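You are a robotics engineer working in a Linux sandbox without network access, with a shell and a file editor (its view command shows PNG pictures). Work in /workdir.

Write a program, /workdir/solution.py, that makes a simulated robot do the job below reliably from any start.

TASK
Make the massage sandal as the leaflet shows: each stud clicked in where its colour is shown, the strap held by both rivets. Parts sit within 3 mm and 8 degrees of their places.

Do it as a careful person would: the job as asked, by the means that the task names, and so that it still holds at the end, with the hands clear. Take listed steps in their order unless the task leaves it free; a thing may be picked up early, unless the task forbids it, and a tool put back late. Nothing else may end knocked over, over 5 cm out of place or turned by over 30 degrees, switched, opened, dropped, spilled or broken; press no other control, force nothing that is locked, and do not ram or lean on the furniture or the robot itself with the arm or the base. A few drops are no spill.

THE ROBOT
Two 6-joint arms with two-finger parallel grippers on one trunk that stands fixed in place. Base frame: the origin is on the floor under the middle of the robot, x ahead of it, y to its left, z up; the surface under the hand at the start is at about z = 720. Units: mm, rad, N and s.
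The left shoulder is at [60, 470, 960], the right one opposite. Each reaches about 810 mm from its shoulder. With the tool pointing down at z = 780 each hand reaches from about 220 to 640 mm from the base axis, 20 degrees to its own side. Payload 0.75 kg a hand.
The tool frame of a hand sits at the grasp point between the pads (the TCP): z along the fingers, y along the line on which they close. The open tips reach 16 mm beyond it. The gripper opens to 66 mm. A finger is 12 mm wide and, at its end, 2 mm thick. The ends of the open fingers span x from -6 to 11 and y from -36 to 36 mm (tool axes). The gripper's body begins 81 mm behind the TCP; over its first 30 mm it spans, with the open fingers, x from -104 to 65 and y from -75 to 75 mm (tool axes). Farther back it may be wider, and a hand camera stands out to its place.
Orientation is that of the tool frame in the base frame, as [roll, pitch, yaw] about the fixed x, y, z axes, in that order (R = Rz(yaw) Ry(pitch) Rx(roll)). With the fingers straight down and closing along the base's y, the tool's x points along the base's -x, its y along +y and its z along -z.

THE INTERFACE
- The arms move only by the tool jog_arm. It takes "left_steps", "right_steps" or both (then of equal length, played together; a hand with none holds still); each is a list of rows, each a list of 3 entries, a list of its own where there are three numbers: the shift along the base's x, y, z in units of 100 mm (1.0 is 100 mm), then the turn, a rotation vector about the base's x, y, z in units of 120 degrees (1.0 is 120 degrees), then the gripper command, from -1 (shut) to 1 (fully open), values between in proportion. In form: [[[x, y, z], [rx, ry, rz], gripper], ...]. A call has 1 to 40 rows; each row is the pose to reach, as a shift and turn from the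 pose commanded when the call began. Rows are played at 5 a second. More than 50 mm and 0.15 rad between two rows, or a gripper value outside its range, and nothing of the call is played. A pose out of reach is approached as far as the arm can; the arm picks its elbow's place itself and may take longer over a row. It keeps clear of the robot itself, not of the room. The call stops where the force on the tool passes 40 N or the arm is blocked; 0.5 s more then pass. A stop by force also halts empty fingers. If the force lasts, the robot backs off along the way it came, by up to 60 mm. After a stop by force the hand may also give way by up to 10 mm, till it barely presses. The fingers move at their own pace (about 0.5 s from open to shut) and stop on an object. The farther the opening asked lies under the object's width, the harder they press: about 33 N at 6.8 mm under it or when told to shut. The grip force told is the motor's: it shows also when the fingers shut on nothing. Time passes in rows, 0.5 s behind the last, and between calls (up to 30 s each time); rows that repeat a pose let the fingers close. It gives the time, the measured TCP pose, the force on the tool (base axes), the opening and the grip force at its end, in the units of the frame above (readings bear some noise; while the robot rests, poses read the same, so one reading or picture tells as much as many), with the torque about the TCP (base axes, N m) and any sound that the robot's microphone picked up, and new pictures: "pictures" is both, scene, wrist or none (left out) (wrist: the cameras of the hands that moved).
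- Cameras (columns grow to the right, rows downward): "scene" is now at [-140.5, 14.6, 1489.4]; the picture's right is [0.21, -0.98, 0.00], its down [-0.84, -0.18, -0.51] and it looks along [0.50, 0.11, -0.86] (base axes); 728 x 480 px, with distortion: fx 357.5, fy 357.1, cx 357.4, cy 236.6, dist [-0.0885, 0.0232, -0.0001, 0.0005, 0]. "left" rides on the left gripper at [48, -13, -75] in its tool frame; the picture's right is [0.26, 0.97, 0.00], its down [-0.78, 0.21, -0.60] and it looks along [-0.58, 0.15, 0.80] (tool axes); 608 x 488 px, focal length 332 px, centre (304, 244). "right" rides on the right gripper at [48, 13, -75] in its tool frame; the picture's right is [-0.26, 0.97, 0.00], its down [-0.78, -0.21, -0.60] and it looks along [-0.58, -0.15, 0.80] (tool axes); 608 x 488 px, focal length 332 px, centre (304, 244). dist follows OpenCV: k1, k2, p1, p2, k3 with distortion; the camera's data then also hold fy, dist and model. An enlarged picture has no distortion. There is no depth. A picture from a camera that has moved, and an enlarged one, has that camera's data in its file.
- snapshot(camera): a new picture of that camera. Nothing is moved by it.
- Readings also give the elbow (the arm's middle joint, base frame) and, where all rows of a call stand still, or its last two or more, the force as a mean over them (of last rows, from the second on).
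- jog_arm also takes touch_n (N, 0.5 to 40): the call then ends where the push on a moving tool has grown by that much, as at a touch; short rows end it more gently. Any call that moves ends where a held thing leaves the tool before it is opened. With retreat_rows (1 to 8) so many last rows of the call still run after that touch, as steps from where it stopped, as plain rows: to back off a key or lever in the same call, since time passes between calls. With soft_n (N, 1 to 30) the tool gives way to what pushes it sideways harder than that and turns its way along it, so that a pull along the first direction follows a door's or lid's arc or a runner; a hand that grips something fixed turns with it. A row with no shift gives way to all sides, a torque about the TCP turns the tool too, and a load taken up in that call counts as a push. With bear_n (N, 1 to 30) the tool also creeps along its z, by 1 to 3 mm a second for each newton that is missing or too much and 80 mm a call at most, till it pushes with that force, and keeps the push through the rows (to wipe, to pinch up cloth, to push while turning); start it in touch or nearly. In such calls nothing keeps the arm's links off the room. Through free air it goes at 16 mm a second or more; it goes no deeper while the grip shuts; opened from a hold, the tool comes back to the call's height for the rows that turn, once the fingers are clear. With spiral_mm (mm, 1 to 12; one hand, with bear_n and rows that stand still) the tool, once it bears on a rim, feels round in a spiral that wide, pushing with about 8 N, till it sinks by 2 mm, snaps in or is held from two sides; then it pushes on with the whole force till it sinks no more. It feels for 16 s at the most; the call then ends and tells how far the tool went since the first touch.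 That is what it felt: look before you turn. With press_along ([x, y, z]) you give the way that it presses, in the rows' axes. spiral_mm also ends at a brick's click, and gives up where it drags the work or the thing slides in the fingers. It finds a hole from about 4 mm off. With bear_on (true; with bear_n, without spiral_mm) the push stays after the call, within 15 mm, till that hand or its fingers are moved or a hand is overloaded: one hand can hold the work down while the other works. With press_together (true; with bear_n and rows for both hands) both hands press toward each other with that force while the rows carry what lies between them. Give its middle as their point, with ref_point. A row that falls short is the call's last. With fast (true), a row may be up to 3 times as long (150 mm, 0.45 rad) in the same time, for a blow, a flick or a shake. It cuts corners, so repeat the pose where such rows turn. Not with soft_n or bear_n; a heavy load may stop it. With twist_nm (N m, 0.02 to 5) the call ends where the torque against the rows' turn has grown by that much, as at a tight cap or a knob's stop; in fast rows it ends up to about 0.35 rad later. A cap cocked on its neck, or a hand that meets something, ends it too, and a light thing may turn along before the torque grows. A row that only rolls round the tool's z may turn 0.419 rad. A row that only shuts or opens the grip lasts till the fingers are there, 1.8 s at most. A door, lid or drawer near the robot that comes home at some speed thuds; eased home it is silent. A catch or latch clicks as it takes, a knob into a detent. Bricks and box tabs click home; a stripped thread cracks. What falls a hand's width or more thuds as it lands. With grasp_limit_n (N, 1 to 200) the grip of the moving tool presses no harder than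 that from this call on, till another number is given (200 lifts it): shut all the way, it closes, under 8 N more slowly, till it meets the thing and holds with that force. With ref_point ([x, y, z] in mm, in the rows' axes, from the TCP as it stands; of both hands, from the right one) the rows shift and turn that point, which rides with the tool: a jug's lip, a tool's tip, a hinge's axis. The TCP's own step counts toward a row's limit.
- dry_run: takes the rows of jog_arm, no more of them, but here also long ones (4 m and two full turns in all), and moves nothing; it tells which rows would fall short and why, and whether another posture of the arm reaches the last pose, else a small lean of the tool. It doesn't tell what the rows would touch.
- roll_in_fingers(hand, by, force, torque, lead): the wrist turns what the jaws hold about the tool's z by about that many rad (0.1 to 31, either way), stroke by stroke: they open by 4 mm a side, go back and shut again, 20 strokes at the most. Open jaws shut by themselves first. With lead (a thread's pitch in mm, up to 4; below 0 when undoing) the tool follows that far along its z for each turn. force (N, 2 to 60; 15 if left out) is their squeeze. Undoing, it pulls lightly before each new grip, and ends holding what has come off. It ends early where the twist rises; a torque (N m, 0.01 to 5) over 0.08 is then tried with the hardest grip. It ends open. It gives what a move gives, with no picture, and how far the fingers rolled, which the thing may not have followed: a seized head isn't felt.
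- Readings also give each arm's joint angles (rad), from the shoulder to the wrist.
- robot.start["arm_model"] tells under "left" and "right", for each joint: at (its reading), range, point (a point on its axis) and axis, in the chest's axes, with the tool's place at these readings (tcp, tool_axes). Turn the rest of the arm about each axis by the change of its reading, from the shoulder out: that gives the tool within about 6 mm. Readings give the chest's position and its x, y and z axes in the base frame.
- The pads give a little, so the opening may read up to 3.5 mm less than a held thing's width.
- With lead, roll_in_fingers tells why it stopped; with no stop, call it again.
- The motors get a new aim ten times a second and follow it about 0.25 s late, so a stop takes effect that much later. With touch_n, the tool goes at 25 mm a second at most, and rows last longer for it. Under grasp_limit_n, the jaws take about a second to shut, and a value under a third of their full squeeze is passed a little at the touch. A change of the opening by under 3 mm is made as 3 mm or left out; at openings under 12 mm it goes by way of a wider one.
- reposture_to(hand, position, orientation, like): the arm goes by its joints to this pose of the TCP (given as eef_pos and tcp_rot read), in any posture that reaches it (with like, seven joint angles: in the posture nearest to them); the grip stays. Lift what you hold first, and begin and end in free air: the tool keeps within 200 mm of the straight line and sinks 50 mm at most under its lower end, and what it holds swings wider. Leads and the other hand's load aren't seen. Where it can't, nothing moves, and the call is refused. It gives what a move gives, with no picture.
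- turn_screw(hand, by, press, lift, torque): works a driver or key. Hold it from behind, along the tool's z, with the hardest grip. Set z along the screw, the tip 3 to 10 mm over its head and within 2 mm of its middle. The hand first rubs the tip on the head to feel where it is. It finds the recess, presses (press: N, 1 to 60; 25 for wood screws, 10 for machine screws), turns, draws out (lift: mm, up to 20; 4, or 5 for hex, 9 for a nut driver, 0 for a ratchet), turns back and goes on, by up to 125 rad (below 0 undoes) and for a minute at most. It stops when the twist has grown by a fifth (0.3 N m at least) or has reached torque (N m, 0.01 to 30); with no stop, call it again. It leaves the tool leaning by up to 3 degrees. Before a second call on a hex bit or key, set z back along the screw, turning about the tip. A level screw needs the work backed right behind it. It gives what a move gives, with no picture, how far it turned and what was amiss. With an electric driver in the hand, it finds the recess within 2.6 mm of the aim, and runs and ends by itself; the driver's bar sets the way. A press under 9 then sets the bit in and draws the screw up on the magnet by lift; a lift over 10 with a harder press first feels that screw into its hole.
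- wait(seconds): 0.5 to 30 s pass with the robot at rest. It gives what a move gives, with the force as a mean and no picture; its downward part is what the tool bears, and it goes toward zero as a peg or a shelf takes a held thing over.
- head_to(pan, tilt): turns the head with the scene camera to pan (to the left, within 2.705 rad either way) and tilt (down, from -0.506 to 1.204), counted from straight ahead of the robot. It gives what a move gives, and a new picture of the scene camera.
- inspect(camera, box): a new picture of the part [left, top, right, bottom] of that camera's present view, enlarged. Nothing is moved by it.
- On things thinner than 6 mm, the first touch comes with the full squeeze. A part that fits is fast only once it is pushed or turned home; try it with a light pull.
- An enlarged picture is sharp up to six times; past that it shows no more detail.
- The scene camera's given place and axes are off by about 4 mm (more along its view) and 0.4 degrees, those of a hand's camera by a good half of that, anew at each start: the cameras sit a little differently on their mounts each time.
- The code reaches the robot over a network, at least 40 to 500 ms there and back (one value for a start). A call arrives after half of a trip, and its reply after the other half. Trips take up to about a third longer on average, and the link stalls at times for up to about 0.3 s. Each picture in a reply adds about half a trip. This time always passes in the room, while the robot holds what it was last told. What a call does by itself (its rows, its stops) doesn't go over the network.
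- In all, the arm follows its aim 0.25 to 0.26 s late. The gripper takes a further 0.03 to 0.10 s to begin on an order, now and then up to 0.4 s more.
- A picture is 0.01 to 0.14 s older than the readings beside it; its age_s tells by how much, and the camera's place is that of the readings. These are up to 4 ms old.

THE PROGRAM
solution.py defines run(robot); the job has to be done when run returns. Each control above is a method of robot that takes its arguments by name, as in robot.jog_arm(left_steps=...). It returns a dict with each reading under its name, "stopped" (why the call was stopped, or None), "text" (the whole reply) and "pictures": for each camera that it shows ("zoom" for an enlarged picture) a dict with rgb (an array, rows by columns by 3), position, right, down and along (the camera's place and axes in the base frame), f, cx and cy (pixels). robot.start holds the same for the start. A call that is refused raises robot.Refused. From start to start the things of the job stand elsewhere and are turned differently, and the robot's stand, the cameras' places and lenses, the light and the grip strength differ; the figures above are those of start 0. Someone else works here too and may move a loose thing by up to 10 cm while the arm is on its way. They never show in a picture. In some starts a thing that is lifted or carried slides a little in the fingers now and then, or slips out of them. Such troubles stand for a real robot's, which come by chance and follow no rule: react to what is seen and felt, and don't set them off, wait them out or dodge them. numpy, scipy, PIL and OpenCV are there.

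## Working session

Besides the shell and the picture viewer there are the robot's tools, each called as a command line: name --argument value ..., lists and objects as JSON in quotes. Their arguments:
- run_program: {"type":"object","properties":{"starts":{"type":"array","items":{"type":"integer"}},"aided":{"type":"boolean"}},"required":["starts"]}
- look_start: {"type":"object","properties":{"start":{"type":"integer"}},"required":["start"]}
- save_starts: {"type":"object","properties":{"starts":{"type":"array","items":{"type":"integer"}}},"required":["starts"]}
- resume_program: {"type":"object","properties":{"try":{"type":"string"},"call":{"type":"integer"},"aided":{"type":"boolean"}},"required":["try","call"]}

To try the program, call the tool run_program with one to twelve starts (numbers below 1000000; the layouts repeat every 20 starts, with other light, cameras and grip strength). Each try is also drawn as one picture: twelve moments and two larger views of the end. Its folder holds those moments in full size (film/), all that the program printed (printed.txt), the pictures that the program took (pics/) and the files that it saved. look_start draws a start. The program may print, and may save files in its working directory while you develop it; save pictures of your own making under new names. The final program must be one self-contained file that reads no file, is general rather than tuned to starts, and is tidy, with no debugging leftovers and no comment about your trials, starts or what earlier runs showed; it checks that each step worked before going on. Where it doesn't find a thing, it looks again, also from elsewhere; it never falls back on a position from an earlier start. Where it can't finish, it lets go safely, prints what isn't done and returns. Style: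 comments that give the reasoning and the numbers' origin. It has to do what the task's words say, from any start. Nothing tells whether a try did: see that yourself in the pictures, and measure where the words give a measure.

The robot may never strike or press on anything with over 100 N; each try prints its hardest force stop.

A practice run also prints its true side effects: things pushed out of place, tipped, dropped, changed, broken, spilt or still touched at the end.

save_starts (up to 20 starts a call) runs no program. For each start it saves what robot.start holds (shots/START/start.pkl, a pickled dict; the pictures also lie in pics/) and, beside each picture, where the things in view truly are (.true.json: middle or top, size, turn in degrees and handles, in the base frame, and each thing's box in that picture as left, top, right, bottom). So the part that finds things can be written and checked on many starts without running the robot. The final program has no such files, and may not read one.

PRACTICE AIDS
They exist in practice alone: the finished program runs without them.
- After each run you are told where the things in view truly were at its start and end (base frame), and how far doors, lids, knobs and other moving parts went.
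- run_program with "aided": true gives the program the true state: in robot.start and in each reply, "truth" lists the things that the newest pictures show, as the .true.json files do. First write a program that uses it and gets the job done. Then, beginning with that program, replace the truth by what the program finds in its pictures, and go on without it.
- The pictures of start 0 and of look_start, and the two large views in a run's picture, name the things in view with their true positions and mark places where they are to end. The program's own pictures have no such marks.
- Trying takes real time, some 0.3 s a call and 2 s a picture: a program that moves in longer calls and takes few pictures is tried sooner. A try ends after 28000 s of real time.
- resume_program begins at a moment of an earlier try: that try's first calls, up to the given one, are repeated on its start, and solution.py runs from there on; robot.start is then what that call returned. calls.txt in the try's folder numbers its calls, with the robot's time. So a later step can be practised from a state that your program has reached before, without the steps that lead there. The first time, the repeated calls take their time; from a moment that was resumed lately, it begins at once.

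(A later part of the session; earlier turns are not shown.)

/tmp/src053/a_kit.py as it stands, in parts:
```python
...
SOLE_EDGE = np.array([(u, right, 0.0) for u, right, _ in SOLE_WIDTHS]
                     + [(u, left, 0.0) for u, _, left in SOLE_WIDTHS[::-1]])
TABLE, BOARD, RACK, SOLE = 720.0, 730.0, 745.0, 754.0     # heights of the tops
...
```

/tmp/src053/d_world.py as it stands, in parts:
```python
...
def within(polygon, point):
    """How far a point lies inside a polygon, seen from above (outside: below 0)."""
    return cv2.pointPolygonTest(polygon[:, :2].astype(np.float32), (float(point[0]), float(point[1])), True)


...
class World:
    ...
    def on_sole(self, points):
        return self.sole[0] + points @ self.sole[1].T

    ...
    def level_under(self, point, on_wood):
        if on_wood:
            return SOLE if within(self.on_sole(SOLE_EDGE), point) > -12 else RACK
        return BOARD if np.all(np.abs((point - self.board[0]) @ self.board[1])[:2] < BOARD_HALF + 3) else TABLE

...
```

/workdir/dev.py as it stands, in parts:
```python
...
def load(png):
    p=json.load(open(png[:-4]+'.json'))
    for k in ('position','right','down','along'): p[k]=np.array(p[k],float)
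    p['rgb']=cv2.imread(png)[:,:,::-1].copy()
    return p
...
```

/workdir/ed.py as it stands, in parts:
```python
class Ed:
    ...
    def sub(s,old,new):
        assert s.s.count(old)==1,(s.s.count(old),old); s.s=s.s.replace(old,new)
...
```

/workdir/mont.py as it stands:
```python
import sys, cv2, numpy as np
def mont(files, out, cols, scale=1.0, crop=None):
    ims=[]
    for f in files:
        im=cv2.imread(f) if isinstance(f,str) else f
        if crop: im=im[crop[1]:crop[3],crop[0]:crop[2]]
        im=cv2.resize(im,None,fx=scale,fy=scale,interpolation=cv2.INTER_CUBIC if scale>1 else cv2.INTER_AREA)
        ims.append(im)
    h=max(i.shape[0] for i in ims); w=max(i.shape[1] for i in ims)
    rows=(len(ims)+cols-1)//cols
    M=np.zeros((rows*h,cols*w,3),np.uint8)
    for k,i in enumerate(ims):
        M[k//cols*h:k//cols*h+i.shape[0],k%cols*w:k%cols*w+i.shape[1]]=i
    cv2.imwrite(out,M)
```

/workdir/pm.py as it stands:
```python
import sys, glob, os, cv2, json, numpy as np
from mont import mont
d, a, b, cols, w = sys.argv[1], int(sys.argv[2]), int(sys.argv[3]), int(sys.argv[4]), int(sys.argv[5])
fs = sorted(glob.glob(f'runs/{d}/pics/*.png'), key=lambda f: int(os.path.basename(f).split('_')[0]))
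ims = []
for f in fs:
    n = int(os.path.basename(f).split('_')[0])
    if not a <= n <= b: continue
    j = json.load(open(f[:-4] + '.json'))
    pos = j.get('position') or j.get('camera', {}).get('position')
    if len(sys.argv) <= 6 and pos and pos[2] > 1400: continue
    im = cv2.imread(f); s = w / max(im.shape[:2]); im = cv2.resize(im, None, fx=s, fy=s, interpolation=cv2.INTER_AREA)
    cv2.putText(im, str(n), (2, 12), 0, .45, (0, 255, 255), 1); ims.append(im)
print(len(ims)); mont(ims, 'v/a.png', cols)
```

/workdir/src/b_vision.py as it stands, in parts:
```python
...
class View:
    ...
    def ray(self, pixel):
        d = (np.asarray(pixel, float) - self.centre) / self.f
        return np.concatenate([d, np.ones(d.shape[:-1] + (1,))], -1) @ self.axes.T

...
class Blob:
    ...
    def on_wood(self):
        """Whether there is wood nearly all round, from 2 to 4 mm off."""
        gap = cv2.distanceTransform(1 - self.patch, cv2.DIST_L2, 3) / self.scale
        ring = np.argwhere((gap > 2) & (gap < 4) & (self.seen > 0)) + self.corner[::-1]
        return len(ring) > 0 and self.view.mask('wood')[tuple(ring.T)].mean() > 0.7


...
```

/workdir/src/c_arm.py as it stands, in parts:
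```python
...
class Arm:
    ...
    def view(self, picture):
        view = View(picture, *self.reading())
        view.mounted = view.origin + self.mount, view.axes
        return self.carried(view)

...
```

```bash
cd /workdir && sed -n 235,300p src/f_skills.py; cat t_wall.py; cat dev.py | head -50
```

```text
            for height in (3.5, 0):
                if not arm.blocked():
                    arm.ease(point, part.centre + UP * height)
            if touching:
                arm.bear(2, 1.2)
            self.sight_part(arm, part, False, touching)
            if miss() > 2.5 and not touching and not arm.blocked():
                arm.ease(point, part.centre)
                self.sight_part(arm, part, False)
            if miss() > 0.9 and not touching and not arm.blocked():
                arm.ease(point, part.centre)
            log('    grip miss', (part.centre - arm.place_of(point)) @ aligned(), arm.blocked())  #DEV
            # A finger that has come down on a neighbour gets no lower next time either.
            good = miss() < (3.5 if arm.blocked() and attempt else 1.4 + 0.8 * attempt)
            if arm.blocked():
                arm.let_off()
            if good:
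                break
        else:
            raise Failed('the fingers do not get round a %s part' % part.kind)
        arm.set_held((part.centre, axes_along(part.axis)))
        arm.load[0][1] -= (arm.load[0] - arm.load[1][:, 2] * 4 - point + axes.T @ planned * 4)[1]      # the jaws centre it
        arm.shut()
        state(arm, 'shut')  #DEV
        # The pads give, so the opening reads up to 3.5 mm less than the part is wide.
        if not -4 < arm.width - grasp.width < 1.5:
            raise Failed('the fingers missed a %s part' % part.kind)

    def pick(self, part, grasp):
        arm = grasp.arm
        try:
            self.grip(part, grasp, self.planner(part))
        except Failed:
            self.world.missed.append((part.centre - grasp.axes @ grasp.point, grasp.axes))
            raise
        finally:
            self.world.parts.remove(part)       # whatever came of it, it may have moved
        arm.kind, arm.tries, self.picked = part.kind, 0, part
        level = arm.pose()[0][2]
        for _ in range(3):
            arm.rise(45)
            if arm.pose()[0][2] > level + 20:
                break
            arm.give_way()      # pushed sideways, a stem jams in the rack
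            state(arm, 'JAMMED')  #DEV
        if held_to_set_in(arm):
            self.sight_held(arm)

    def lay(self, arm, position, axes):
        """Lays the part in the hand down on the board."""
        self.travel(arm, position + UP * 45, axes, self.planner())
        arm.bring(np.zeros(3), position + UP * 8, axes, 3, pace=15)
        arm.bear(3, 2.4)
        state(arm, 'laid %.1f' % (arm.pose()[0] - position)[2])  #DEV
        arm.let_go(4)
        arm.rise(45)

    def set_in(self, arm, k, azimuth, slant):
        """Puts the part in the hand into hole k, leaning toward the azimuth, and presses it home."""
        world, shape, planner = self.world, SHAPES[arm.kind], self.planner()
        mouth, clicks, planned = world.on_sole(world.seat(k)), self.link.clicks, arm.load

        def tip():
            return arm.load[0] + arm.load[1][:, 2] * shape.stem

        def upright():
from t_plan import *
s=Sim(18); w=s.world; w.strap=None; w.sole=np.array([330,100.,SOLE]),rz(1.5)
wall=w.on_board(np.array([0,-192.,0]))[1]; gap=float(sys.argv[1])
for kind in sys.argv[2:]:
    sh=SHAPES[kind]; out=[]; t=time.time()
    for th in range(-90,91,10):
        ax=heading(np.radians(th)); lo=np.concatenate(sh.at(np.zeros(3),ax))[:,1].min()
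        c=np.array([410,wall-lo+gap,BOARD+sh.radius]); p=Part(kind,c-ax*sh.height*.45,-UP,BOARD).rest(ax,BOARD); w.parts=[p]
        pl=s.planner(p); g=cheapest(list(pl.grasps(p))+pl.cramped_grasps(p))
        if g.cost==np.inf: out.append('%d:none'%th); continue
        P=p.centre-g.axes@g.point; pts=np.concatenate([box((l,h),sd*(g.opening/2+np.array([0,k])),(z,)) for sd in (1,-1) for z in np.arange(16,-20,-.5) for l,h,k in [finger_section(z)]])@g.axes.T+P
        clear=(pts[pts[:,2]<RACK,1]-wall).min(initial=9)
        out.append('%d:%s%.0f/%.0f(%.1f)'%(th,'S' if g.width<6 else 'E' if abs(g.axes[:,1]@ax)>.9 else 'H',np.degrees(np.arcsin(min(1,abs(g.axes[:,1]@ax)))),g.cost,clear))
    print(kind,' '.join(out),'%.0fs'%(time.time()-t))
import json, cv2, numpy as np
def load(png):
    p=json.load(open(png[:-4]+'.json'))
    for k in ('position','right','down','along'): p[k]=np.array(p[k],float)
    p['rgb']=cv2.imread(png)[:,:,::-1].copy()
    return p
def proj(p,P):
    v=np.asarray(P,float)-p['position']; z=v@p['along']
    return np.stack([p['cx']+p['f']*(v@p['right'])/z,p['cy']+p.get('fy',p['f'])*(v@p['down'])/z],-1)
def ray(p,uv):
    uv=np.asarray(uv,float)
    return p['along']+(uv[...,0:1]-p['cx'])/p['f']*p['right']+(uv[...,1:2]-p['cy'])/p.get('fy',p['f'])*p['down']
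def onz(p,uv,z):
    d=ray(p,uv); return p['position']+d*((z-p['position'][2])/d[...,2:3])
def save(f,rgb): cv2.imwrite(f,np.ascontiguousarray(rgb[:,:,::-1]))
```

```bash
cd /workdir && grep -n "level_under" src/*.py; grep -n "BOARD_HALF\b.*=\|^TABLE\|BOARD.*=.*7[0-9][0-9]" src/a_kit.py; awk '/^--- step at call 744/,/^PICK/' runs/065_start3050/log.txt | cut -c1-220; grep -h "^examine" runs/0[4-6]*/log.txt | awk '{print}' | grep -E " 720(\.0)? seen" | cut -c1-200 | head -40
```

```text
src/d_world.py:148:    def level_under(self, point, on_wood):
src/d_world.py:340:                level = self.level_under(low, False)
src/f_skills.py:101:        level = world.level_under(part.middle, blob.on_wood())
23:TABLE, BOARD, RACK, SOLE = 720.0, 730.0, 745.0, 754.0     # heights of the tops
25:BOARD_HALF = np.array([140.0, 320.0])
--- step at call 744 t 1408.5 cpu 96.25
board 12 [418.8, 48.8, 0.0] 0.5 [4.9, 0.4, -6.8] 0.37
sole 8 10 [362.2, 59.3, 754.0] [-0.3, -0.3, 125.8] ([353.0, 58.0, 742.0], 125.0, 0)
    d265 sits 0.76 0.7
    d266 tile
    d267 tile
    d268 tile
parts [('br', 356, -134, 736), ('br', 386, -274, 736)] filled {0, 1, 2, 3, 4, 5, 6, 7, 8, 9}
sole cost [0.7]
hemmed set()
options [('br', 5.1), ('br', 1.0)]
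PICK right brass [391.0, -274.7, 736.0] [1.0, 0.02, 0.0] tool [0.64, 0.02, -0.77] angle 50.0 width 12 25
examine yellow 0.43 [316.6, 133.3, 732.0] [0.0, 0.0, 1.0] 720.0 seen-off [1.9, -6.2, -1.3] ([316.0, 130.0, 730.0], 180.0, 180)
examine yellow 0.44 [316.7, 133.4, 732.0] [0.0, 0.0, 1.0] 720.0 seen-off [1.95, -1.25, -2.36] ([316.0, 130.0, 730.0], 180.0, 180)
examine yellow 0.51 [315.6, 133.4, 732.0] [0.0, 0.0, 1.0] 720.0 seen-off [-0.7, -5.3, 0.2] ([316.0, 130.0, 730.0], 180.0, 180)
examine brass 0.55 [548.6, -503.0, 726.0] [0.98, 0.17, 0.0] 720.0 seen-off [1.2, 3.4, -0.5] ([551.0, -506.0, 726.0], 101.0, 90)
examine brass 0.55 [461.0, -442.6, 726.0] [-0.27, -0.96, -0.0] 720.0 seen-off [5.8, 12.2, -2.8] ([465.0, -444.0, 726.0], 165.0, 90)
examine brass 0.47 [385.3, -281.5, 726.0] [1.0, 0.02, 0.0] 720.0 seen-off [-2.8, 1.8, -3.6] ([386.0, -278.0, 726.0], -88.0, 90)
examine red 0.3 [565.6, 289.8, 729.0] [-0.0, -0.0, -1.0] 720.0 seen-off [-20.5, 0.9, 6.1] ([546.0, 288.0, 741.0], 129.0, 0)
examine red 0.52 [469.0, 281.9, 733.0] [0.0, 0.0, 1.0] 720.0 seen-off [-3.9, -0.4, -2.8] ([467.0, 281.0, 731.0], 54.0, 170)
examine yellow 0.4 [625.1, 329.1, 732.0] [0.0, 0.0, 1.0] 720.0 seen-off [-0.8, -1.1, -4.0] ([623.0, 327.0, 730.0], -3.0, 180)
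examine red 0.33 [638.9, 400.4, 733.0] [0.0, 0.0, 1.0] 720.0 seen-off [-0.3, -0.45, -1.94] ([638.0, 398.0, 731.0], 86.0, 180)
examine yellow 0.53 [556.5, -218.1, 732.0] [0.0, 0.0, 1.0] 720.0 seen-off [9.1, -0.0, -2.9] ([563.0, -219.0, 730.0], 25.0, 180)
examine yellow 0.55 [608.1, -279.8, 728.0] [-0.66, 0.75, -0.0] 720.0 seen-off [9.2, 3.3, -1.5] ([619.0, -283.0, 728.0], 42.0, 90)
examine red 0.45 [430.3, 187.5, 730.0] [-0.91, 0.42, 0.0] 720.0 seen-off [7.0, -0.5, 1.1] ([437.0, 189.0, 730.0], 61.0, 90)
examine yellow 0.49 [305.9, 132.9, 732.0] [0.0, 0.0, 1.0] 720.0 seen-off [12.5, -6.3, -1.7] ([316.0, 130.0, 730.0], 180.0, 180)
examine yellow 0.68 [298.5, 131.6, 732.0] [0.0, 0.0, 1.0] 720.0 seen-off [7.7, -15.5, -0.3] ([309.0, 129.0, 730.0], 169.0, 180)
examine yellow 0.57 [287.9, 114.1, 728.0] [-0.59, -0.81, -0.0] 720.0 seen-off [6.7, -5.2, -5.3] ([300.0, 114.0, 728.0], 147.0, 90)
examine brass 0.59 [390.1, -287.5, 726.0] [1.0, 0.01, -0.0] 720.0 seen-off [-6.0, 11.6, -3.4] ([386.0, -278.0, 726.0], -88.0, 90)
examine red 0.6 [465.6, 277.7, 733.0] [0.0, 0.0, 1.0] 720.0 seen-off [-0.5, 4.1, -2.5] ([467.0, 281.0, 731.0], 54.0, 170)
examine yellow 0.42 [629.0, 333.2, 732.0] [0.0, 0.0, 1.0] 720.0 seen-off [-5.3, -5.1, -2.9] ([623.0, 327.0, 730.0], -3.0, 180)
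examine red 0.35 [642.8, 404.4, 733.0] [0.0, 0.0, 1.0] 720.0 seen-off [-4.8, -4.6, -2.4] ([637.0, 398.0, 731.0], 86.0, 180)
examine red 0.37 [436.8, 180.0, 730.0] [-0.9, 0.44, 0.0] 720.0 seen-off [-4.6, 3.2, -1.0] ([437.0, 189.0, 730.0], 61.0, 90)
```

```bash
cd /workdir && cat > /tmp/e2.py <<'EOF'
from ed import Ed
with Ed('src/d_world.py') as e:
    e.sub("""    def level_under(self, point, on_wood):
        if on_wood:
            return SOLE if within(self.on_sole(SOLE_EDGE), point) > -12 else RACK
        return BOARD""", """    def level_under(self, point, ray, on_wood):
        \"\"\"What a part on this ray rests on. Its middle is some 7 mm over the board or the table.\"\"\"
        if on_wood:
            return SOLE if within(self.on_sole(SOLE_EDGE), point) > -12 else RACK
        point = point + ray * ((BOARD + TABLE) / 2 + 7 - point[2]) / ray[2]
        return BOARD""")
    e.sub("self.level_under(low, False)", "self.level_under(low, view.ray(blob.middle), False)")
with Ed('src/f_skills.py') as e:
    e.sub("world.level_under(part.middle, blob.on_wood())", "world.level_under(part.middle, part.ray, blob.on_wood())")
EOF
PYTHONPATH=. python3 /tmp/e2.py; python3 sm.py 065_start3020 | cut -c1-1800; python3 sm.py 065_start3088 | cut -c1-1800; ./seg.sh 065_start3020 567 190; ./seg.sh 065_start3020 580 190
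```

```text
== runs/065_start3020
@0 l re(506,255,739) a20 SET3 | @68 tow++ | @95 strap l lay | @121 tow | @151 l bl(423,314,745) a20 SET9 try1 | @217 tow++ | @248 l bl(473,365,745) a20 SET2 | @289 r ye(473,-154,745) a20 SET8 | @330 r bl(474,-105,745) a40 SET5 | @371 r re(523,-104,745) a30 SET7 | @409 l re(642,404,733) a-140 lay | @433 l re(437,262,743) a-140 lay | @459 l re(437,266,743) a-140 lay | @485 l re(436,268,743) a-140 lay | @512 l re(437,263,743) a-140 lay | @539 l re(435,266,743) a150 lay | @567 l re(462,265,743) a-130 w5.56 FAILED a red part is not where it was | @580 l re(461,266,743) a-130 w5.56 FAILED a red part is not where it was | (x2) | @607 l re(463,264,743) a-140 w5.56 lay | @636 l re(495,238,743) a-130 w5.56 FAILED a red part is not where it was | @649 l re(494,239,743) a-140 lay | @677 l re(467,242,743) a-140 lay | @704 l re(436,263,743) a-130 w5.56 FAILED a red part is not where it was | @718 l re(437,263,743) a150 lay | @751 l re(506,222,740) a50 SET0 silent | @799 PRESSED 0 True False ([360.0, 213.0, 756.0], -169.0, 0) | @822 l ye(629,333,732) a-140 w5.56 lay | @848 l ye(367,345,738) a50 SET1 silent try1 | @906 PRESSED 1 True False ([385.0, 185.0, 756.0], -94.0, 0) | @932 r ye(587,-140,738) a-70 lay | @957 l ye(370,-71,738) a50 SET6 try2 | @1029 l ye(400,366,738) a50 w17 lay | @1057 l ye(363,341,738) a50 SET4 | @1096 strap l | @1135 r br(367,-115,736) a-90 lay | @1160 l br(369,-98,736) a50 SET11 | @1210 r br(386,-167,736) a-90 w22 lay | @1234 l br(368,-98,736) a50 SET10 silent try1 | @1296 PRESSED 10 True False ([421.0, 116.0, 756.0], 58.0, 0) | @1321 END []
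== runs/065_start3088
@0 r bl(474,-250,745) a20 SET9 | @70 strap r lay | @96 tow++++++ | @131 l ye(336,202,738) a80 lay | @156 l ye(376,214,738) a50 SET1 | @196 l bl(388,135,736) a-90 lay | @222 l bl(372,144,736) a50 SET2 try1 | @277 l re(533,269,739) a20 SET0 | @316 l re(497,132,739) a30 SET3 | @362 r ye(559,-341,738) a-100 lay | @394 r ye(373,-271,738) a50 felt SET6 try3 | @479 l bl(442,281,736) a90 lay | @504 l bl(376,191,736) a50 SET5 try1 | @561 r re(578,-296,743) a-130 w5.56 FAILED a red part is not where it was | @573 r ye(503,-341,738) a90 w21 lay | @599 r ye(489,-182,738) a50 SET8 | @640 r re(557,-255,743) a-130 w5.56 FAILED it is not where it was | @651 r re(557,-255,743) a-140 w5.56 lay | @678 r re(357,-264,743) a-130 lay | @705 r re(370,-300,740) a50 SET7 | @744 l ye(554,162,738) a-100 w18 lay | @771 l ye(374,173,738) a50 SET4 try2 | @840 strap r | @879 r br(424,-250,745) a30 SET11 try1 | @934 r br(371,-340,736) a50 lay | @966 l br(362,122,736) a50 SET10 silent try1 | @1023 PRESSED 10 True False ([428.0, -64.0, 756.0], 48.0, 0) | @1051 END []
--- step at call 567 t 1307.4 cpu 105.77
d194 strap [391.7, 596.5, 752.1] [-0.62, 0.9, 1.73] ([387.0, 590.0, 753.0], 2.0, 0)
arrived left [0.07, 0.56, 1.69] [-0.08, 0.07, -0.21]
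kinds [('red', 0.39)] red
d198 examine red 0.39 [462.5, 265.3, 743.0] [0.0, 0.0, 1.0] 730.0 seen-off [2.9, -0.9, 2.16] ([457.0, 260.0, 741.0], -76.0, 180)
hemmed set()
PICK left red [462.5, 265.3, 743.0] [0.0, 0.0, 1.0] tool [0.2, -0.74, -0.64] angle -130.0 width 5.56 15.56
arrived left [-1.11, 0.03, -0.77] [-0.26, 0.45, 0.11]
FAILED a red part is not where it was
--- step at call 580 t 1344.6 cpu 113.21
d199 strap [391.1, 597.3, 752.1] [-0.51, 0.75, 1.84] ([387.0, 590.0, 753.0], 2.0, 0)
arrived left [-0.31, 0.48, 2.19] [-0.06, 0.28, -0.07]
kinds [('red', 0.38)] red
d203 examine red 0.38 [461.7, 266.1, 743.0] [0.0, 0.0, 1.0] 730.0 seen-off [3.6, -1.8, 2.4] ([457.0, 260.0, 741.0], -76.0, 180)
hemmed set()
PICK left red [461.7, 266.1, 743.0] [0.0, 0.0, 1.0] tool [-0.0, -0.77, -0.64] angle -130.0 width 5.56 15.56
arrived left [-0.74, -0.21, 0.13] [-0.19, 0.13, -0.15]
FAILED a red part is not where it was
```

```bash
cd /workdir && for c in 433 459 539 718; do ./seg.sh 065_start3020 $c 190 | grep -E "^---|examine|PICK|LAY|laid|shut|grip miss|USE"; done; grep -n "def laying" -A52 src/e_plan.py; grep -n "def relay" -A30 src/e_plan.py; grep -n "SHAPES = " -B32 -A6 src/a_kit.py
```

```text
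--- step at call 433 t 951.9 cpu 67.91
d158 examine red 0.36 [437.2, 262.7, 743.0] [0.0, 0.0, 1.0] 730.0 seen-off [3.2, 4.6, -2.1] ([432.0, 257.0, 741.0], -26.0, 180)
PICK left red [437.2, 262.7, 743.0] [0.0, 0.0, 1.0] tool [-0.0, -0.64, -0.77] angle -140.0 width 20 33
grip miss [-0.6, -0.47, -0.38] False
[shut] 1001.4 [437.7, 268.7, 749.3] F [-0.2, 1.3, 4.2] w 18.5  
LAY red 6.15 [438.7, 245.1, 750.3] [-0.0, -0.94, 0.34] [0.01, 0.5, -0.87]
[laid -0.8] 1016.0 [439.3, 245.8, 749.5] F [-2.3, 1.1, 7.9] w 18.5  
--- step at call 459 t 1020.1 cpu 76.23
d166 examine red 0.37 [437.4, 266.0, 743.0] [0.0, 0.0, 1.0] 730.0 seen-off [3.3, 4.6, -1.7] ([432.0, 261.0, 741.0], -20.0, 180)
PICK left red [437.4, 266.0, 743.0] [0.0, 0.0, 1.0] tool [0.62, 0.17, -0.77] angle -140.0 width 20 33
grip miss [-0.47, -0.76, -0.09] False
[shut] 1068.3 [432.2, 264.6, 750.5] F [-1.8, 1.8, 2.5] w 18.3  
LAY red 6.18 [438.7, 244.8, 750.5] [-0.0, -0.94, 0.35] [0.0, 0.5, -0.87]
[laid -1.4] 1085.4 [437.8, 247.3, 749.2] F [-3.8, 1.6, 6.7] w 18.3  
--- step at call 539 t 1233.1 cpu 98.09
d190 examine red 0.36 [435.8, 266.3, 743.0] [0.0, 0.0, 1.0] 730.0 seen-off [3.7, 4.2, -1.9] ([431.0, 261.0, 741.0], 64.0, 180)
PICK left red [435.8, 266.3, 743.0] [0.0, 0.0, 1.0] tool [0.35, 0.35, -0.87] angle 150.0 width 20 33
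grip miss [0.04, 1.05, -0.58] False
[shut] 1281.4 [429.1, 261.5, 747.6] F [-1.5, 2.0, 0.8] w 18.3  
LAY red 7.63 [463.8, 247.5, 751.9] [-0.0, -0.94, 0.34] [-0.0, 0.64, -0.77]
[laid -0.1] 1300.8 [464.5, 248.6, 751.8] F [-5.3, 4.4, 4.0] w 18.3  
--- step at call 718 t 1730.0 cpu 175.51
d247 examine red 0.36 [437.0, 263.7, 743.0] [0.0, 0.0, 1.0] 730.0 seen-off [2.3, 4.6, -1.9] ([433.0, 257.0, 741.0], 127.0, 180)
PICK left red [437.0, 263.7, 743.0] [0.0, 0.0, 1.0] tool [0.35, 0.35, -0.87] angle 150.0 width 20 33
grip miss [1.96, 2.31, -0.89] False
grip miss [0.22, 0.61, 0.24] False
[shut] 1793.0 [430.1, 257.0, 747.8] F [-1.5, 1.2, 2.1] w 18.3  
LAY red 9.66 [508.1, 222.6, 751.0] [-0.49, -0.85, 0.17] [0.39, 0.66, -0.64]
[laid 1.8] 1811.0 [508.4, 222.2, 752.9] F [-2.2, 1.0, 5.3] w 18.3  
255:    def laying(self, arm, kind, point, axis, opening, origin):
256-        """The best way to lay down a part that is held so and lay like origin: cost and the tool's pose."""
257-        leans = []
258-        for tilt in TILTS:
259-            along = lean(0, tilt) @ axis
260-            # Let go from 30 degrees it still falls onto its side, more surely if its stem is the lower end.
261-            if -0.55 < along[2] < 0.5:
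262-                leans.append((max(-4 * along[2], 8 * along[2]) + 0.3 * abs(tilt), tilt, along))
263-        best = (np.inf, None, None)
264-        for extra, tilt, along in sorted(leans, key=lambda option: option[0])[:2]:
265-            height = BOARD + SHAPES[kind].rest_height(along)
266-            for later, part in self.places(kind):
267-                if later + extra > best[0]:
268-                    break
269-                axes = lean(azimuth_of(part.axis) - azimuth_of(along), tilt)
270-                position = np.r_[part.centre[:2], height] - axes @ point
271-                way = norm(part.centre - origin.centre)
272-                cost = later + extra + 0.004 * way + 6 * (way < 20 and part.axis @ origin.axis > 0.95)
273-                best = cheapest([best, (cost + self.ground.cost(arm, position + UP * 2, axes, opening), position, axes)])
274-        return best
275-
276-    def relay(self, part):
277-        """The best grasp after which the part can be laid down better."""
278-        best = Grasp(np.inf)
279-        for grasps in (self.grasps, self.cramped_grasps):
280-            tried = set()
281-            for g in sorted(grasps(part), key=lambda g: g.cost):
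282-                axis = g.axes.T @ part.axis
283-                key = g.arm, g.width, *np.round(axis, 1)
284-                if key not in tried and g.cost < best.cost:
285-                    tried.add(key)
286-                    cost = self.laying(g.arm, part.kind, g.point, axis, g.opening, part)[0]
287-                    best = cheapest([best, g._replace(cost=g.cost + cost)])
288-            if best.cost < 11 and not self.ground.doubt:
289-                break
290-        return best
291-
292-    def strap_cost(self, arm, pose, load):
293-        return self.ground.cost(arm, *tool_for(pose, load), FULL_OPENING, force=20)
294-
295-    def strap_aside(self, arm, load):
296-        """The best place to set the strap down out of the way, and take it from later: cost and pose."""
297-        world, best = self.world, (np.inf, None)
298-        if 'aside' not in self.known:
299-            # The table beside the board's ends is bare. It ends 35 mm before the board does.
300-            spots = world.on_board(box((-65, -25, 15, 60), (-500, -450, -400, 400, 450, 500), (TABLE,)))
301-            if world.studs_in() or self.ground.doubt > 1:       # on the board it can pass from arm to arm
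302-                spots = np.r_[spots, world.on_board(box(range(-85, 90, 34), range(-135, 140, 30), (BOARD,)))]
303-            things = np.array([part.middle for part in world.parts] + [world.sole[0]])
304-            # From 15 degrees it falls onto its pegs. One that is upside down gets only as far as its edge.
305-            stances = [(extra, ry(pitch), -min(piece.at(0, ry(pitch))[:, 2].min() for piece in STRAP))
306-                       for extra, pitch in ((0, 0), (4, 0.25), (4, -0.25), (15, np.pi / 2))]
307-            self.known['aside'] = sorted((
276:    def relay(self, part):
277-        """The best grasp after which the part can be laid down better."""
278-        best = Grasp(np.inf)
279-        for grasps in (self.grasps, self.cramped_grasps):
280-            tried = set()
281-            for g in sorted(grasps(part), key=lambda g: g.cost):
282-                axis = g.axes.T @ part.axis
283-                key = g.arm, g.width, *np.round(axis, 1)
284-                if key not in tried and g.cost < best.cost:
285-                    tried.add(key)
286-                    cost = self.laying(g.arm, part.kind, g.point, axis, g.opening, part)[0]
287-                    best = cheapest([best, g._replace(cost=g.cost + cost)])
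288-            if best.cost < 11 and not self.ground.doubt:
289-                break
290-        return best
291-
292-    def strap_cost(self, arm, pose, load):
293-        return self.ground.cost(arm, *tool_for(pose, load), FULL_OPENING, force=20)
294-
295-    def strap_aside(self, arm, load):
296-        """The best place to set the strap down out of the way, and take it from later: cost and pose."""
297-        world, best = self.world, (np.inf, None)
298-        if 'aside' not in self.known:
299-            # The table beside the board's ends is bare. It ends 35 mm before the board does.
300-            spots = world.on_board(box((-65, -25, 15, 60), (-500, -450, -400, 400, 450, 500), (TABLE,)))
301-            if world.studs_in() or self.ground.doubt > 1:       # on the board it can pass from arm to arm
302-                spots = np.r_[spots, world.on_board(box(range(-85, 90, 34), range(-135, 140, 30), (BOARD,)))]
303-            things = np.array([part.middle for part in world.parts] + [world.sole[0]])
304-            # From 15 degrees it falls onto its pegs. One that is upside down gets only as far as its edge.
305-            stances = [(extra, ry(pitch), -min(piece.at(0, ry(pitch))[:, 2].min() for piece in STRAP))
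306-                       for extra, pitch in ((0, 0), (4, 0.25), (4, -0.25), (15, np.pi / 2))]
50-
51-
52-class Shape:
53-    """A stud or rivet. The origin is the middle of the head's underside; z runs along the stem."""
54-
55-    wall = 8.0      # the head is a cylinder this high under an elliptic dome
56-
57-    def __init__(self, colour, radius, dome, stem, thick=PIN):
58-        self.radius, self.height, self.stem = radius, self.wall + dome, stem
59-        head = [(0, radius - 0.5), (-0.5, radius)] + [
60-            (-self.wall - dome * np.sin(t), radius * np.cos(t)) for t in np.linspace(0, 1.55, 9)]
61-        pin = [(0, thick), (stem - 1.5, thick), (stem, thick - 1)]
62-        self.pieces = [Piece(np.concatenate([CIRCLE * r + UP * z for z, r in rings]), colour)
63-                       for rings in (head, pin)]
64-        # The surface as rings of points about 1 mm apart, with their normals and areas.
65-        corners = np.array(head[::-1] + pin + [(stem, 0)])
66-        rings = np.array([np.r_[a + (b - a) * share, (b - a) / count] for a, b in zip(corners, corners[1:])
67-                          for count in [int(norm(b - a)) + 1] for share in (np.arange(count) + 0.5) / count])
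68-        self.skin = np.concatenate([CIRCLE * r + UP * z for z, r, _, _ in rings])
69-        self.normals = np.concatenate([(CIRCLE * dz - UP * dr) / np.hypot(dz, dr) for _, _, dz, dr in rings])
70-        self.areas = np.repeat(rings[:, 1] * norm(rings[:, 2:]), len(CIRCLE))
71-        self.on_pin = self.skin[:, 2] > 0
72-
73-    def at(self, centre, axis):
74-        axes = axes_along(axis)
75-        return [piece.at(centre, axes) for piece in self.pieces]
76-
77-    def rest_height(self, axis):
78-        """How high the origin is over a level surface that the stud rests on."""
79-        return -min(points[:, 2].min() for points in self.at(np.zeros(3), axis))
80-
81-
82:SHAPES = {kind: Shape(kind, *sizes) for kind, sizes in [
83-    ('red', (10, 5, 9)), ('yellow', (8, 4, 9)), ('blue', (6.5, 3.25, 9)), ('brass', (6, 1.0, 13.1, 2.66))]}
84-
85-# Strap frame: the sole's, when the strap sits in its place. It is an arch on two flat
86-# feet. Each foot has two pegs below and ends toward the heel in a lug with a hole.
87-FOOT, FOOT_HALF = 4.0, 6.7  # thickness and half width of a foot
88-PEG = 7.0                   # length of a peg
```

```bash
cd /workdir && sed -n '575,582p' runs/065_start3020/calls.txt | cut -c1-200; python3 pm.py 065_start3020 572 580 4 400 all
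```

```text
575 1329.7 s jog_arm
576 1330.1 s inspect
577 1340.9 s jog_arm
578 1341.3 s inspect
579 1341.9 s inspect
580 1344.6 s jog_arm
581 1352.0 s jog_arm
582 1353.5 s head_to
6
```

View /workdir/v/a.png

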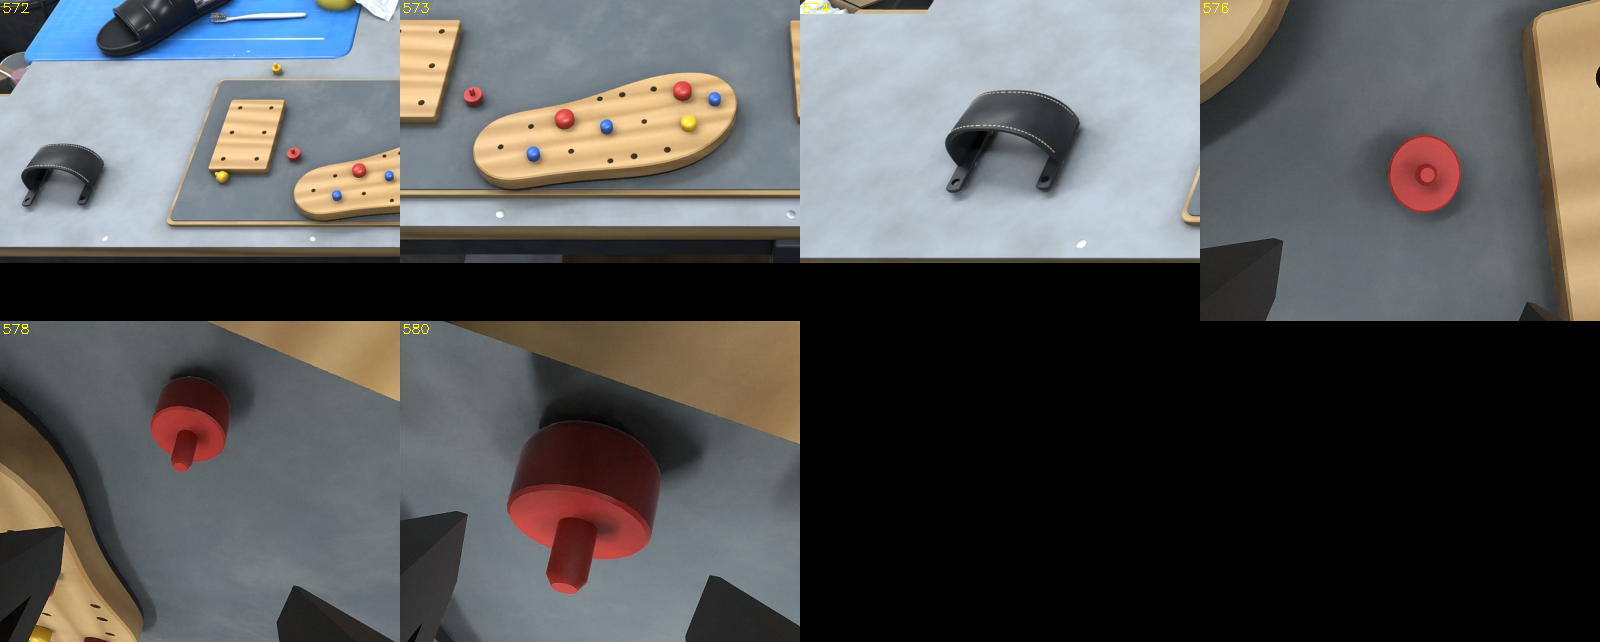

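```bash
cd /workdir && ls runs/065_start3020/pics | grep -E "^(57[5-9]|58[0-1])"; cat pm.py | head -20; grep -n "class View" -A150 src/b_vision.py | sed -n 1,175p
```

```text
576_zoom.json
576_zoom.png
578_zoom.json
578_zoom.png
580_zoom.json
580_zoom.png
import sys, glob, os, cv2, json, numpy as np
from mont import mont
d, a, b, cols, w = sys.argv[1], int(sys.argv[2]), int(sys.argv[3]), int(sys.argv[4]), int(sys.argv[5])
fs = sorted(glob.glob(f'runs/{d}/pics/*.png'), key=lambda f: int(os.path.basename(f).split('_')[0]))
ims = []
for f in fs:
    n = int(os.path.basename(f).split('_')[0])
    if not a <= n <= b: continue
    j = json.load(open(f[:-4] + '.json'))
    pos = j.get('position') or j.get('camera', {}).get('position')
    if len(sys.argv) <= 6 and pos and pos[2] > 1400: continue
    im = cv2.imread(f); s = w / max(im.shape[:2]); im = cv2.resize(im, None, fx=s, fy=s, interpolation=cv2.INTER_AREA)
    cv2.putText(im, str(n), (2, 12), 0, .45, (0, 255, 255), 1); ims.append(im)
print(len(ims)); mont(ims, 'v/a.png', cols)
15:class View:
16-    """An undistorted picture and its camera's place in some frame."""
17-
18-    def __init__(self, picture, position=np.zeros(3), axes=np.eye(3)):
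19-        """Position and axes are those of the wanted frame in the base frame."""
20-        self.rgb = np.asarray(picture['rgb'], np.float32)
21-        self.f = float(picture['f'])
22-        self.centre = np.array([picture['cx'], picture['cy']]) - 0.5   # to pixel middles
23-        self.size = np.array(self.rgb.shape[1::-1])
24-        u, _, v = np.linalg.svd(np.array([picture[k] for k in ('right', 'down', 'along')], float).T)
25-        self.origin, self.axes = axes.T @ (picture['position'] - position), axes.T @ u @ v
26-        self.masks = {}
27-
28-    def depth(self, points):
29-        return (points - self.origin) @ self.axes[:, 2]
30-
31-    def project(self, points):
32-        v = (points - self.origin) @ self.axes
33-        return self.centre + self.f * v[..., :2] / np.maximum(v[..., 2:], 1.0)
34-
35-    def ray(self, pixel):
36-        d = (np.asarray(pixel, float) - self.centre) / self.f
37-        return np.concatenate([d, np.ones(d.shape[:-1] + (1,))], -1) @ self.axes.T
38-
39-    def on_level(self, pixel, z):
40-        d = self.ray(pixel)
41-        return self.origin + d * (z - self.origin[2]) / d[..., 2:]
42-
43-    def scale(self, points):
44-        """Pixels per mm at these points."""
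45-        return self.f / np.maximum(self.depth(points), 1.0)
46-
47-    def inside(self, pixels, margin=0):
48-        return np.all((pixels >= margin) & (pixels < self.size - margin), -1)
49-
50-    def sample(self, pixels, image=None):
51-        """The picture, or an image of its size, at a table of pixels."""
52-        return cv2.remap(np.asarray(self.rgb if image is None else image, np.float32), pixels.astype(np.float32),
53-                         None, cv2.INTER_LINEAR, borderMode=cv2.BORDER_REPLICATE)
54-
55-    def zoom_box(self, point, width):
56-        """The part of the picture that is width mm wide round a point; sharp up to six times."""
57-        half = np.clip(width * self.scale(point) / self.size[0], 1 / 6, 0.98) * self.size / 2
58-        middle = np.clip(self.project(point), half, self.size - half)
59-        return np.r_[middle - half, middle + half].astype(int).tolist()
60-
61-    def mask(self, colour):
62-        """Pixels of this colour, told by ratios so that shade does not matter.
63-
64-        With a = log(R/G) and b = log(B/G), grey is at (0, 0), wood on the line
65-        b = -1.5 a, yellow and brass near (0.3, -1.2), red at (1.1, -0.1) and blue
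66-        at (-0.5, 0.5). The limits lie about a third of the way to each."""
67-        if not self.masks:
68-            logs = np.log(cv2.GaussianBlur(self.rgb, (0, 0), 0.9) + 8)
69-            a, b = logs[..., 0] - logs[..., 1], logs[..., 2] - logs[..., 1]
70-            yellow = (-b - 1.6 * a > 0.2) & (b < -0.4) & (a > 0.05)
71-            self.masks = {'yellow': yellow, 'brass': yellow,
72-                          'red': (a + 0.66 * b > 0.33) & (a > 0.4),
73-                          'blue': (b - a > 0.45) & (b > 0.2),
74-                          'wood': (a > 0.12) & (b < -0.15) & (np.abs(b + 1.5 * a) < 0.22)}
75-        return self.masks[colour]
76-
77-    def rims(self, colour, gap):
78-        """The rims of the patches of this colour, with highlights up to gap pixels wide filled."""
79-        size = 2 * int(gap / 2 + 0.5) + 1
80-        mask = cv2.morphologyEx(self.mask(colour).astype(np.uint8), cv2.MORPH_CLOSE,
81-                                cv2.getStructuringElement(cv2.MORPH_ELLIPSE, (size, size)))
82-        return [c[:, 0] for c in cv2.findContours(mask, cv2.RETR_EXTERNAL, cv2.CHAIN_APPROX_NONE)[0]]
83-
84-
85-class Hull:
86-    """The silhouette of convex points: its corners and the outward normal of the side after each."""
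87-
88-    def __init__(self, view, points):
89-        pixels = view.project(points)
90-        self.order = cv2.convexHull(pixels.astype(np.float32), returnPoints=False)[:, 0]
91-        self.corners = pixels[self.order]
92-        self.sides = np.concatenate([self.corners[1:], self.corners[:1]]) - self.corners
93-        self.normals = self.sides[:, ::-1] * [1, -1] / (norm(self.sides)[:, None] + 1e-9)
94-
95-    def outside(self, pixels):
96-        """How far pixels lie outside (inside: below 0)."""
97-        return (pixels @ self.normals.T - (self.corners * self.normals).sum(1)).max(-1)
98-
99-    def paint(self, image, corner=0, value=1):
100-        return cv2.fillConvexPoly(image, np.int32(np.clip(self.corners - corner, -3e4, 3e4) * 16), value, shift=4)
101-
102-
103-def solve(residuals, start, spread, rounds=12):
104-    """Robust least squares with a prior: the parameters lie within spread of 0.
105-
106-    Residuals are in units of their noise; far ones count less (Cauchy weights),
107-    with a scale that shrinks as the fit settles. Returns parameters and residuals."""
108-    x = np.array(start, float)
109-    r = residuals(x)
110-    for _ in range(rounds if len(r) else 0):
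111-        jacobian = np.array([(residuals(x + step) - r) / 0.004 for step in np.diag(spread * 0.004)]).T
112-        weight = 1 / (1 + (r / max(2.0, 2.5 * np.median(np.abs(r)))) ** 2)
113-        normal = jacobian.T @ (weight[:, None] * jacobian) + np.eye(len(x))
114-        step = np.linalg.solve(normal, -jacobian.T @ (weight * r) - x / spread)
115-        step *= min(1.0, 1.5 / (norm(step) + 1e-9))
116-        x = x + step * spread
117-        r = residuals(x)
118-        if norm(step) < 0.003:
119-            break
120-    return x, r
121-
122-
123-def shifted(pose, pivot, x):
124-    """A pose after a turn by x[3:] about the pivot and a shift by x[:3], both in its own axes."""
125-    position, axes = pose
126-    rotation = turn(axes @ x[3:])
127-    return pivot + axes @ x[:3] + rotation @ (position - pivot), rotation @ axes
128-
129-
130-# ---------------------------------------------------------------- poses from edges
131-def outline(view, pieces, pose, hidden):
132-    """The points of a thing's silhouette that nothing hides.
133-
134-    Returns them in the thing's frame, their normals in the picture and their pieces' numbers."""
135-    placed = [piece.at(*pose) for piece in pieces]
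136-    shown = [k for k, points in enumerate(placed)
137-             if view.depth(points).min() > 10 and view.inside(view.project(points), -100).any()]
138-    hulls = {k: Hull(view, placed[k]) for k in shown}
139-    depths = {k: view.depth(placed[k]).mean() for k in shown}
140-    covers = [Hull(view, points) for points in hidden]
141-    found = [(np.zeros((0, 3)), np.zeros((0, 2)), np.zeros(0, int))]
142-    for k, hull in hulls.items():
143-        if pieces[k].colour is None:
144-            continue
145-        scale, lengths = view.f / depths[k], norm(hull.sides)
146-        places = np.arange(0, lengths.sum() - 1e-6, max(0.6 * scale, 2))
147-        side = np.searchsorted(np.cumsum(lengths), places)
148-        share = 1 - ((np.cumsum(lengths)[side] - places) / (lengths[side] + 1e-9))[:, None]
149-        corners = pieces[k].points[hull.order]
150-        points = corners[side] + (np.roll(corners, -1, 0) - corners)[side] * share
151-        pixels = view.project(pose[0] + points @ pose[1].T)
152-        clear = view.inside(pixels, 6)
153-        # A piece of the same colour blots an edge out even from behind.
154-        others = [hulls[j] for j in shown if j != k and pieces[j].solid
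155-                  and (depths[j] < depths[k] or pieces[j].colour == pieces[k].colour)]
156-        for cover in covers + others:
157-            clear[clear] = cover.outside(pixels[clear]) > max(0.5 * scale, 1)
158-        found.append((points[clear], hull.normals[side[clear]], np.full(clear.sum(), k)))
159-    return [np.concatenate(column) for column in zip(*found)]
160-
161-
162-def nearest_edges(view, pixels, normals, reach, tints):
163-    """For each pixel the best edge of its tint within reach along its normal, and its strength."""
164-    steps = np.maximum(0.5, reach / 14)[:, None] * np.arange(-24, 25)
165-    lines = pixels[:, None] + normals[:, None] * steps[..., None]
```

```bash
cd /workdir && grep -n "^class Blob" -A112 src/b_vision.py; cat lib.py; cat runs/065_start3020/pics/578_zoom.json | head -c 600; echo; cat runs/065_start3020/pics/580_zoom.json | head -c 600; awk '/^--- step at call 567/,/^--- step at call 580/' runs/065_start3020/log.txt | tail -8 | cut -c1-200
```

```text
217:class Blob:
218-    """A patch of one colour, with its rim found to a fraction of a pixel."""
219-
220-    def __init__(self, view, rim, scale, hidden=()):
221-        self.view, self.scale, self.light = view, scale, view.rgb.max(2)
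222-        self.corner = np.maximum(rim.min(0) - int(12 * scale) - 2, 0)
223-        span = np.minimum(rim.max(0) + int(12 * scale) + 2, view.size) - self.corner
224-        self.patch = cv2.fillPoly(np.zeros(span[::-1], np.uint8), [rim - self.corner], 1)
225-        self.middle = self.middle_of(self.patch)
226-        pick = np.arange(0, len(rim), max(1, len(rim) // 90))
227-        tangent = (np.roll(rim, -3, 0) - np.roll(rim, 3, 0))[pick] + 1e-6
228-        outward = tangent[:, ::-1] * [-1, 1] / norm(tangent)[:, None]
229-        # The true edge is where the colour is half way from the inside's to the outside's.
230-        colours = view.sample(rim[pick, None] + outward[:, None] * np.linspace(-3.5, 3.5, 15)[:, None])
231-        inner, outer = colours[:, :2].mean(1), colours[:, -2:].mean(1)
232-        contrast = inner - outer
233-        contrast -= 0.7 * contrast.mean(1, keepdims=True)       # shading tells less than hue
234-        share = ((colours - outer[:, None]) * contrast[:, None]).sum(2) / (
235-            ((inner - outer) * contrast).sum(1, keepdims=True) + 1e-6)
236-        self.rim = rim[pick] + outward * (np.clip(share, 0, 1).sum(1) * 0.5 - 3.75)[:, None]
237-        # Where a finger or the picture's edge cuts the patch, its rim is no silhouette.
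238-        self.cut, self.seen = ~view.inside(self.rim, 3), np.ones_like(self.patch)
239-        for cover in (Hull(view, points) for points in hidden):
240-            self.cut |= cover.outside(self.rim) < 0.8 * scale
241-            cover.paint(self.seen, self.corner, 0)
242-        self.seen |= self.patch
243-
244-    def middle_of(self, patch):
245-        m = cv2.moments(patch, True)
246-        return np.array([m['m10'], m['m01']]) / max(m['m00'], 1) + self.corner
247-
248-    def drawn(self, shape, centre, axis):
249-        patch = np.zeros_like(self.patch)
250-        for points in shape.at(centre, axis):
251-            Hull(self.view, points).paint(patch, self.corner)
252-        return patch & self.seen
253-
254-    def overlap(self, shape, centre, axis):
255-        """Common area of patch and silhouette over their joint area."""
256-        drawn = self.drawn(shape, centre, axis)
257-        return np.count_nonzero(drawn & self.patch) / np.count_nonzero(drawn | self.patch)
258-
259-    def misfit(self, shape, centre, axis):
260-        """Distances in mm from the rim to the shape's silhouette."""
261-        d = np.minimum(*[Hull(self.view, points).outside(self.rim) for points in shape.at(centre, axis)])
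262-        return np.where(self.cut, np.maximum(d, 0), d) / self.scale
263-
264-    def align(self, shape, axis, depth, leeway):
265-        """Where a stud with this axis covers the patch; its size may change depth by leeway mm."""
266-        view = self.view
267-        centre = view.origin + view.ray(self.middle) * depth + axis * shape.height * 0.35
268-        drawn = self.drawn(shape, centre, axis)
269-        centre = centre + (view.ray(self.middle) - view.ray(self.middle_of(drawn))) * depth
270-        farther = depth * (np.sqrt(np.count_nonzero(drawn) / np.count_nonzero(self.patch)) - 1)
271-        return centre + view.ray(self.middle) * np.clip(farther, -leeway, leeway)
272-
273-    def fit(self, shape, centre, axis, shift, swing):
274-        """The pose within shift (mm) and swing (rad) of a rough one whose silhouette fits best."""
275-        axes, pivot = axes_along(axis), centre - axis * shape.height / 2
276-
277-        def pose(x):
278-            tilted = unit(axes @ np.r_[x[3:], 1])
279-            return pivot + x[:3] + tilted * shape.height / 2, tilted
280-
281-        x, _ = solve(lambda x: self.misfit(shape, *pose(x)) / max(0.15, 0.5 / self.scale),
282-                     np.zeros(5), np.array([shift] * 3 + [swing] * 2), 6)
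283-        return pose(x)
284-
285-    def shading(self, shape, centre, axis):
286-        """How badly light from above explains the patch's brightness, as a share of its mean.
287-
288-        This tells a dome from an underside with its stem, which look alike in outline."""
289-        view, axes = self.view, axes_along(axis)
290-        points, normals = centre + shape.skin @ axes.T, shape.normals @ axes.T
291-        pixels, sight = view.project(points), unit(view.origin - centre)
292-        head, pin = (Hull(view, p).outside(pixels) for p in shape.at(centre, axis))
293-        covered = (pin < 0) & ~shape.on_pin if axis @ sight > 0 else (head < 0) & shape.on_pin
294-        weight = np.maximum(normals @ sight - 0.15, 0) * shape.areas * ~covered * (np.minimum(head, pin) < -0.3 * self.scale)
295-        light = view.sample(pixels[None], self.light)[0]
296-        weight *= view.sample(pixels[None] - self.corner, self.seen)[0] > 0.5
297-        terms = np.c_[np.ones(len(light)), normals[:, 2]]
298-        factors = np.linalg.lstsq(terms * weight[:, None] ** 0.5, light * weight ** 0.5, rcond=None)[0]
299-        model = terms @ factors if factors[1] > 0 else np.average(light, weights=weight + 1e-9)
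300-        return np.average(np.abs(light - model), weights=weight + 1e-9) / np.average(light, weights=weight + 1e-9)
301-
302-    def identify(self, kind, axes, depth, leeway):
303-        """Tries a stud with these axes, and refines the likeliest of each sort.
304-
305-        Returns the best one's flaw (about its misfit in mm), centre and axis."""
306-        shape, fine, tried = SHAPES[kind], [], []
307-        rough = [(self.align(shape, axis, depth, leeway), axis) for axis in axes]
308-        rough = sorted(((self.overlap(shape, *pose), pose) for pose in rough), key=lambda r: -r[0])
309-        for overlap, (centre, axis) in rough:
310-            upright = abs(axis[2]) > 0.95
311-            if overlap > rough[0][0] - 0.12 and (upright or len(tried) < 5) and not any(
312-                    angle_between(axis, a) < 0.4 for a in tried):
313-                tried.append(axis)
314-                pose = self.fit(shape, centre, axis, leeway / 2, 0.04)
315-                misfit = np.minimum(np.abs(self.misfit(shape, *pose)), 1.5)
316-                flaw = np.sqrt(np.mean(misfit ** 2)) + 2 * (1 - self.overlap(shape, *pose))
317-                # Brass mirrors its surroundings, so its shading tells little.
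318-                flaw += self.shading(shape, *pose) * (1 if kind == 'brass' else 5)
319-                fine.append((flaw, self.align(shape, axis, depth, leeway), axis) if upright else (flaw, *pose))
320-        return min(fine, key=lambda f: f[0])
321-
322-    def kind(self, colour):
323-        """Plastic is evenly bright; brass is dull, with a glint about twice as bright."""
324-        light = self.light[tuple((np.argwhere(self.patch) + self.corner[::-1]).T)]
325-        glints = np.median(light) < 0.62 * np.percentile(light, 97)
326-        return colour if colour not in ('yellow', 'brass') else 'brass' if glints else 'yellow'
327-
328-    def on_wood(self):
329-        """Whether there is wood nearly all round, from 2 to 4 mm off."""
import glob, json
from PIL import Image
exec(''.join(open(f).read() for f in sorted(glob.glob('/workdir/src/[a-m]_*.py'))))
import os
os.makedirs('/tmp/o',exist_ok=True)
exec(open('/workdir/src/z_dev.py').read().replace("'log.txt'","'/tmp/o/log.txt'").replace("'joints.txt'","'/tmp/o/joints.txt'").replace("'d%03d_","'/tmp/o/d%03d_"))
def mkview(rgb,f,centre,origin,axes):
    return View(dict(rgb=rgb,f=f,cx=centre[0]+.5,cy=centre[1]+.5,position=origin,right=axes[:,0],down=axes[:,1],along=axes[:,2]))
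def loadpic(f):
    d=json.load(open(f.replace('.png','.json'))); d['rgb']=np.array(Image.open(f).convert('RGB')); return d
def load(f): return View(loadpic(f))
{"position": [420.0, 362.6, 823.0], "right": [0.9661, 0.1957, -0.1684], "down": [0.2088, -0.2087, 0.9554], "along": [0.1519, -0.9582, -0.2425], "f": 693.4, "cx": 275.8, "cy": 509.8, "age_s": 0.04}
{"position": [417.6, 350.5, 787.0], "right": [0.9688, 0.1895, -0.1596], "down": [0.1995, -0.2142, 0.9562], "along": [0.147, -0.9583, -0.2454], "f": 1114.8, "cx": 285.5, "cy": 581.6, "age_s": 0.038}    d198 examine red 0.39
examine red 0.39 [462.5, 265.3, 743.0] [0.0, 0.0, 1.0] 730.0 seen-off [2.9, -0.9, 2.16] ([457.0, 260.0, 741.0], -76.0, 180)
hemmed set()
options [('re', 6.2), ('ye', 20.1), ('ye', 11.2), ('ye', 9.3)]
PICK left red [462.5, 265.3, 743.0] [0.0, 0.0, 1.0] tool [0.2, -0.74, -0.64] angle -130.0 width 5.56 15.56
    arrived left [-1.11, 0.03, -0.77] [-0.26, 0.45, 0.11]
FAILED a red part is not where it was
--- step at call 580 t 1344.6 cpu 113.21
```

```bash
cd /workdir && python3 - <<'EOF'
import glob, json, os
fs = sorted(glob.glob('runs/065_start3020/pics/*.json'), key=lambda f: int(os.path.basename(f).split('_')[0]))
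prev=None
for f in fs:
    j=json.load(open(f)); n=int(os.path.basename(f).split('_')[0])
    if 480<n<700 and j['position'][2]<1400 and prev and prev[1]==j['position'] and abs(j['along'][2])<0.3: print(prev[0], n, j['position'], j['along'])
    prev=(n,j['position'])
EOF
```

```text
635 636 [414.2, 366.5, 816.6] [0.4034, -0.9121, -0.0737]
649 650 [444.2, 374.6, 816.7] [0.1492, -0.9863, -0.0705]
662 663 [476.1, 374.9, 817.8] [-0.1042, -0.9919, -0.0732]
```

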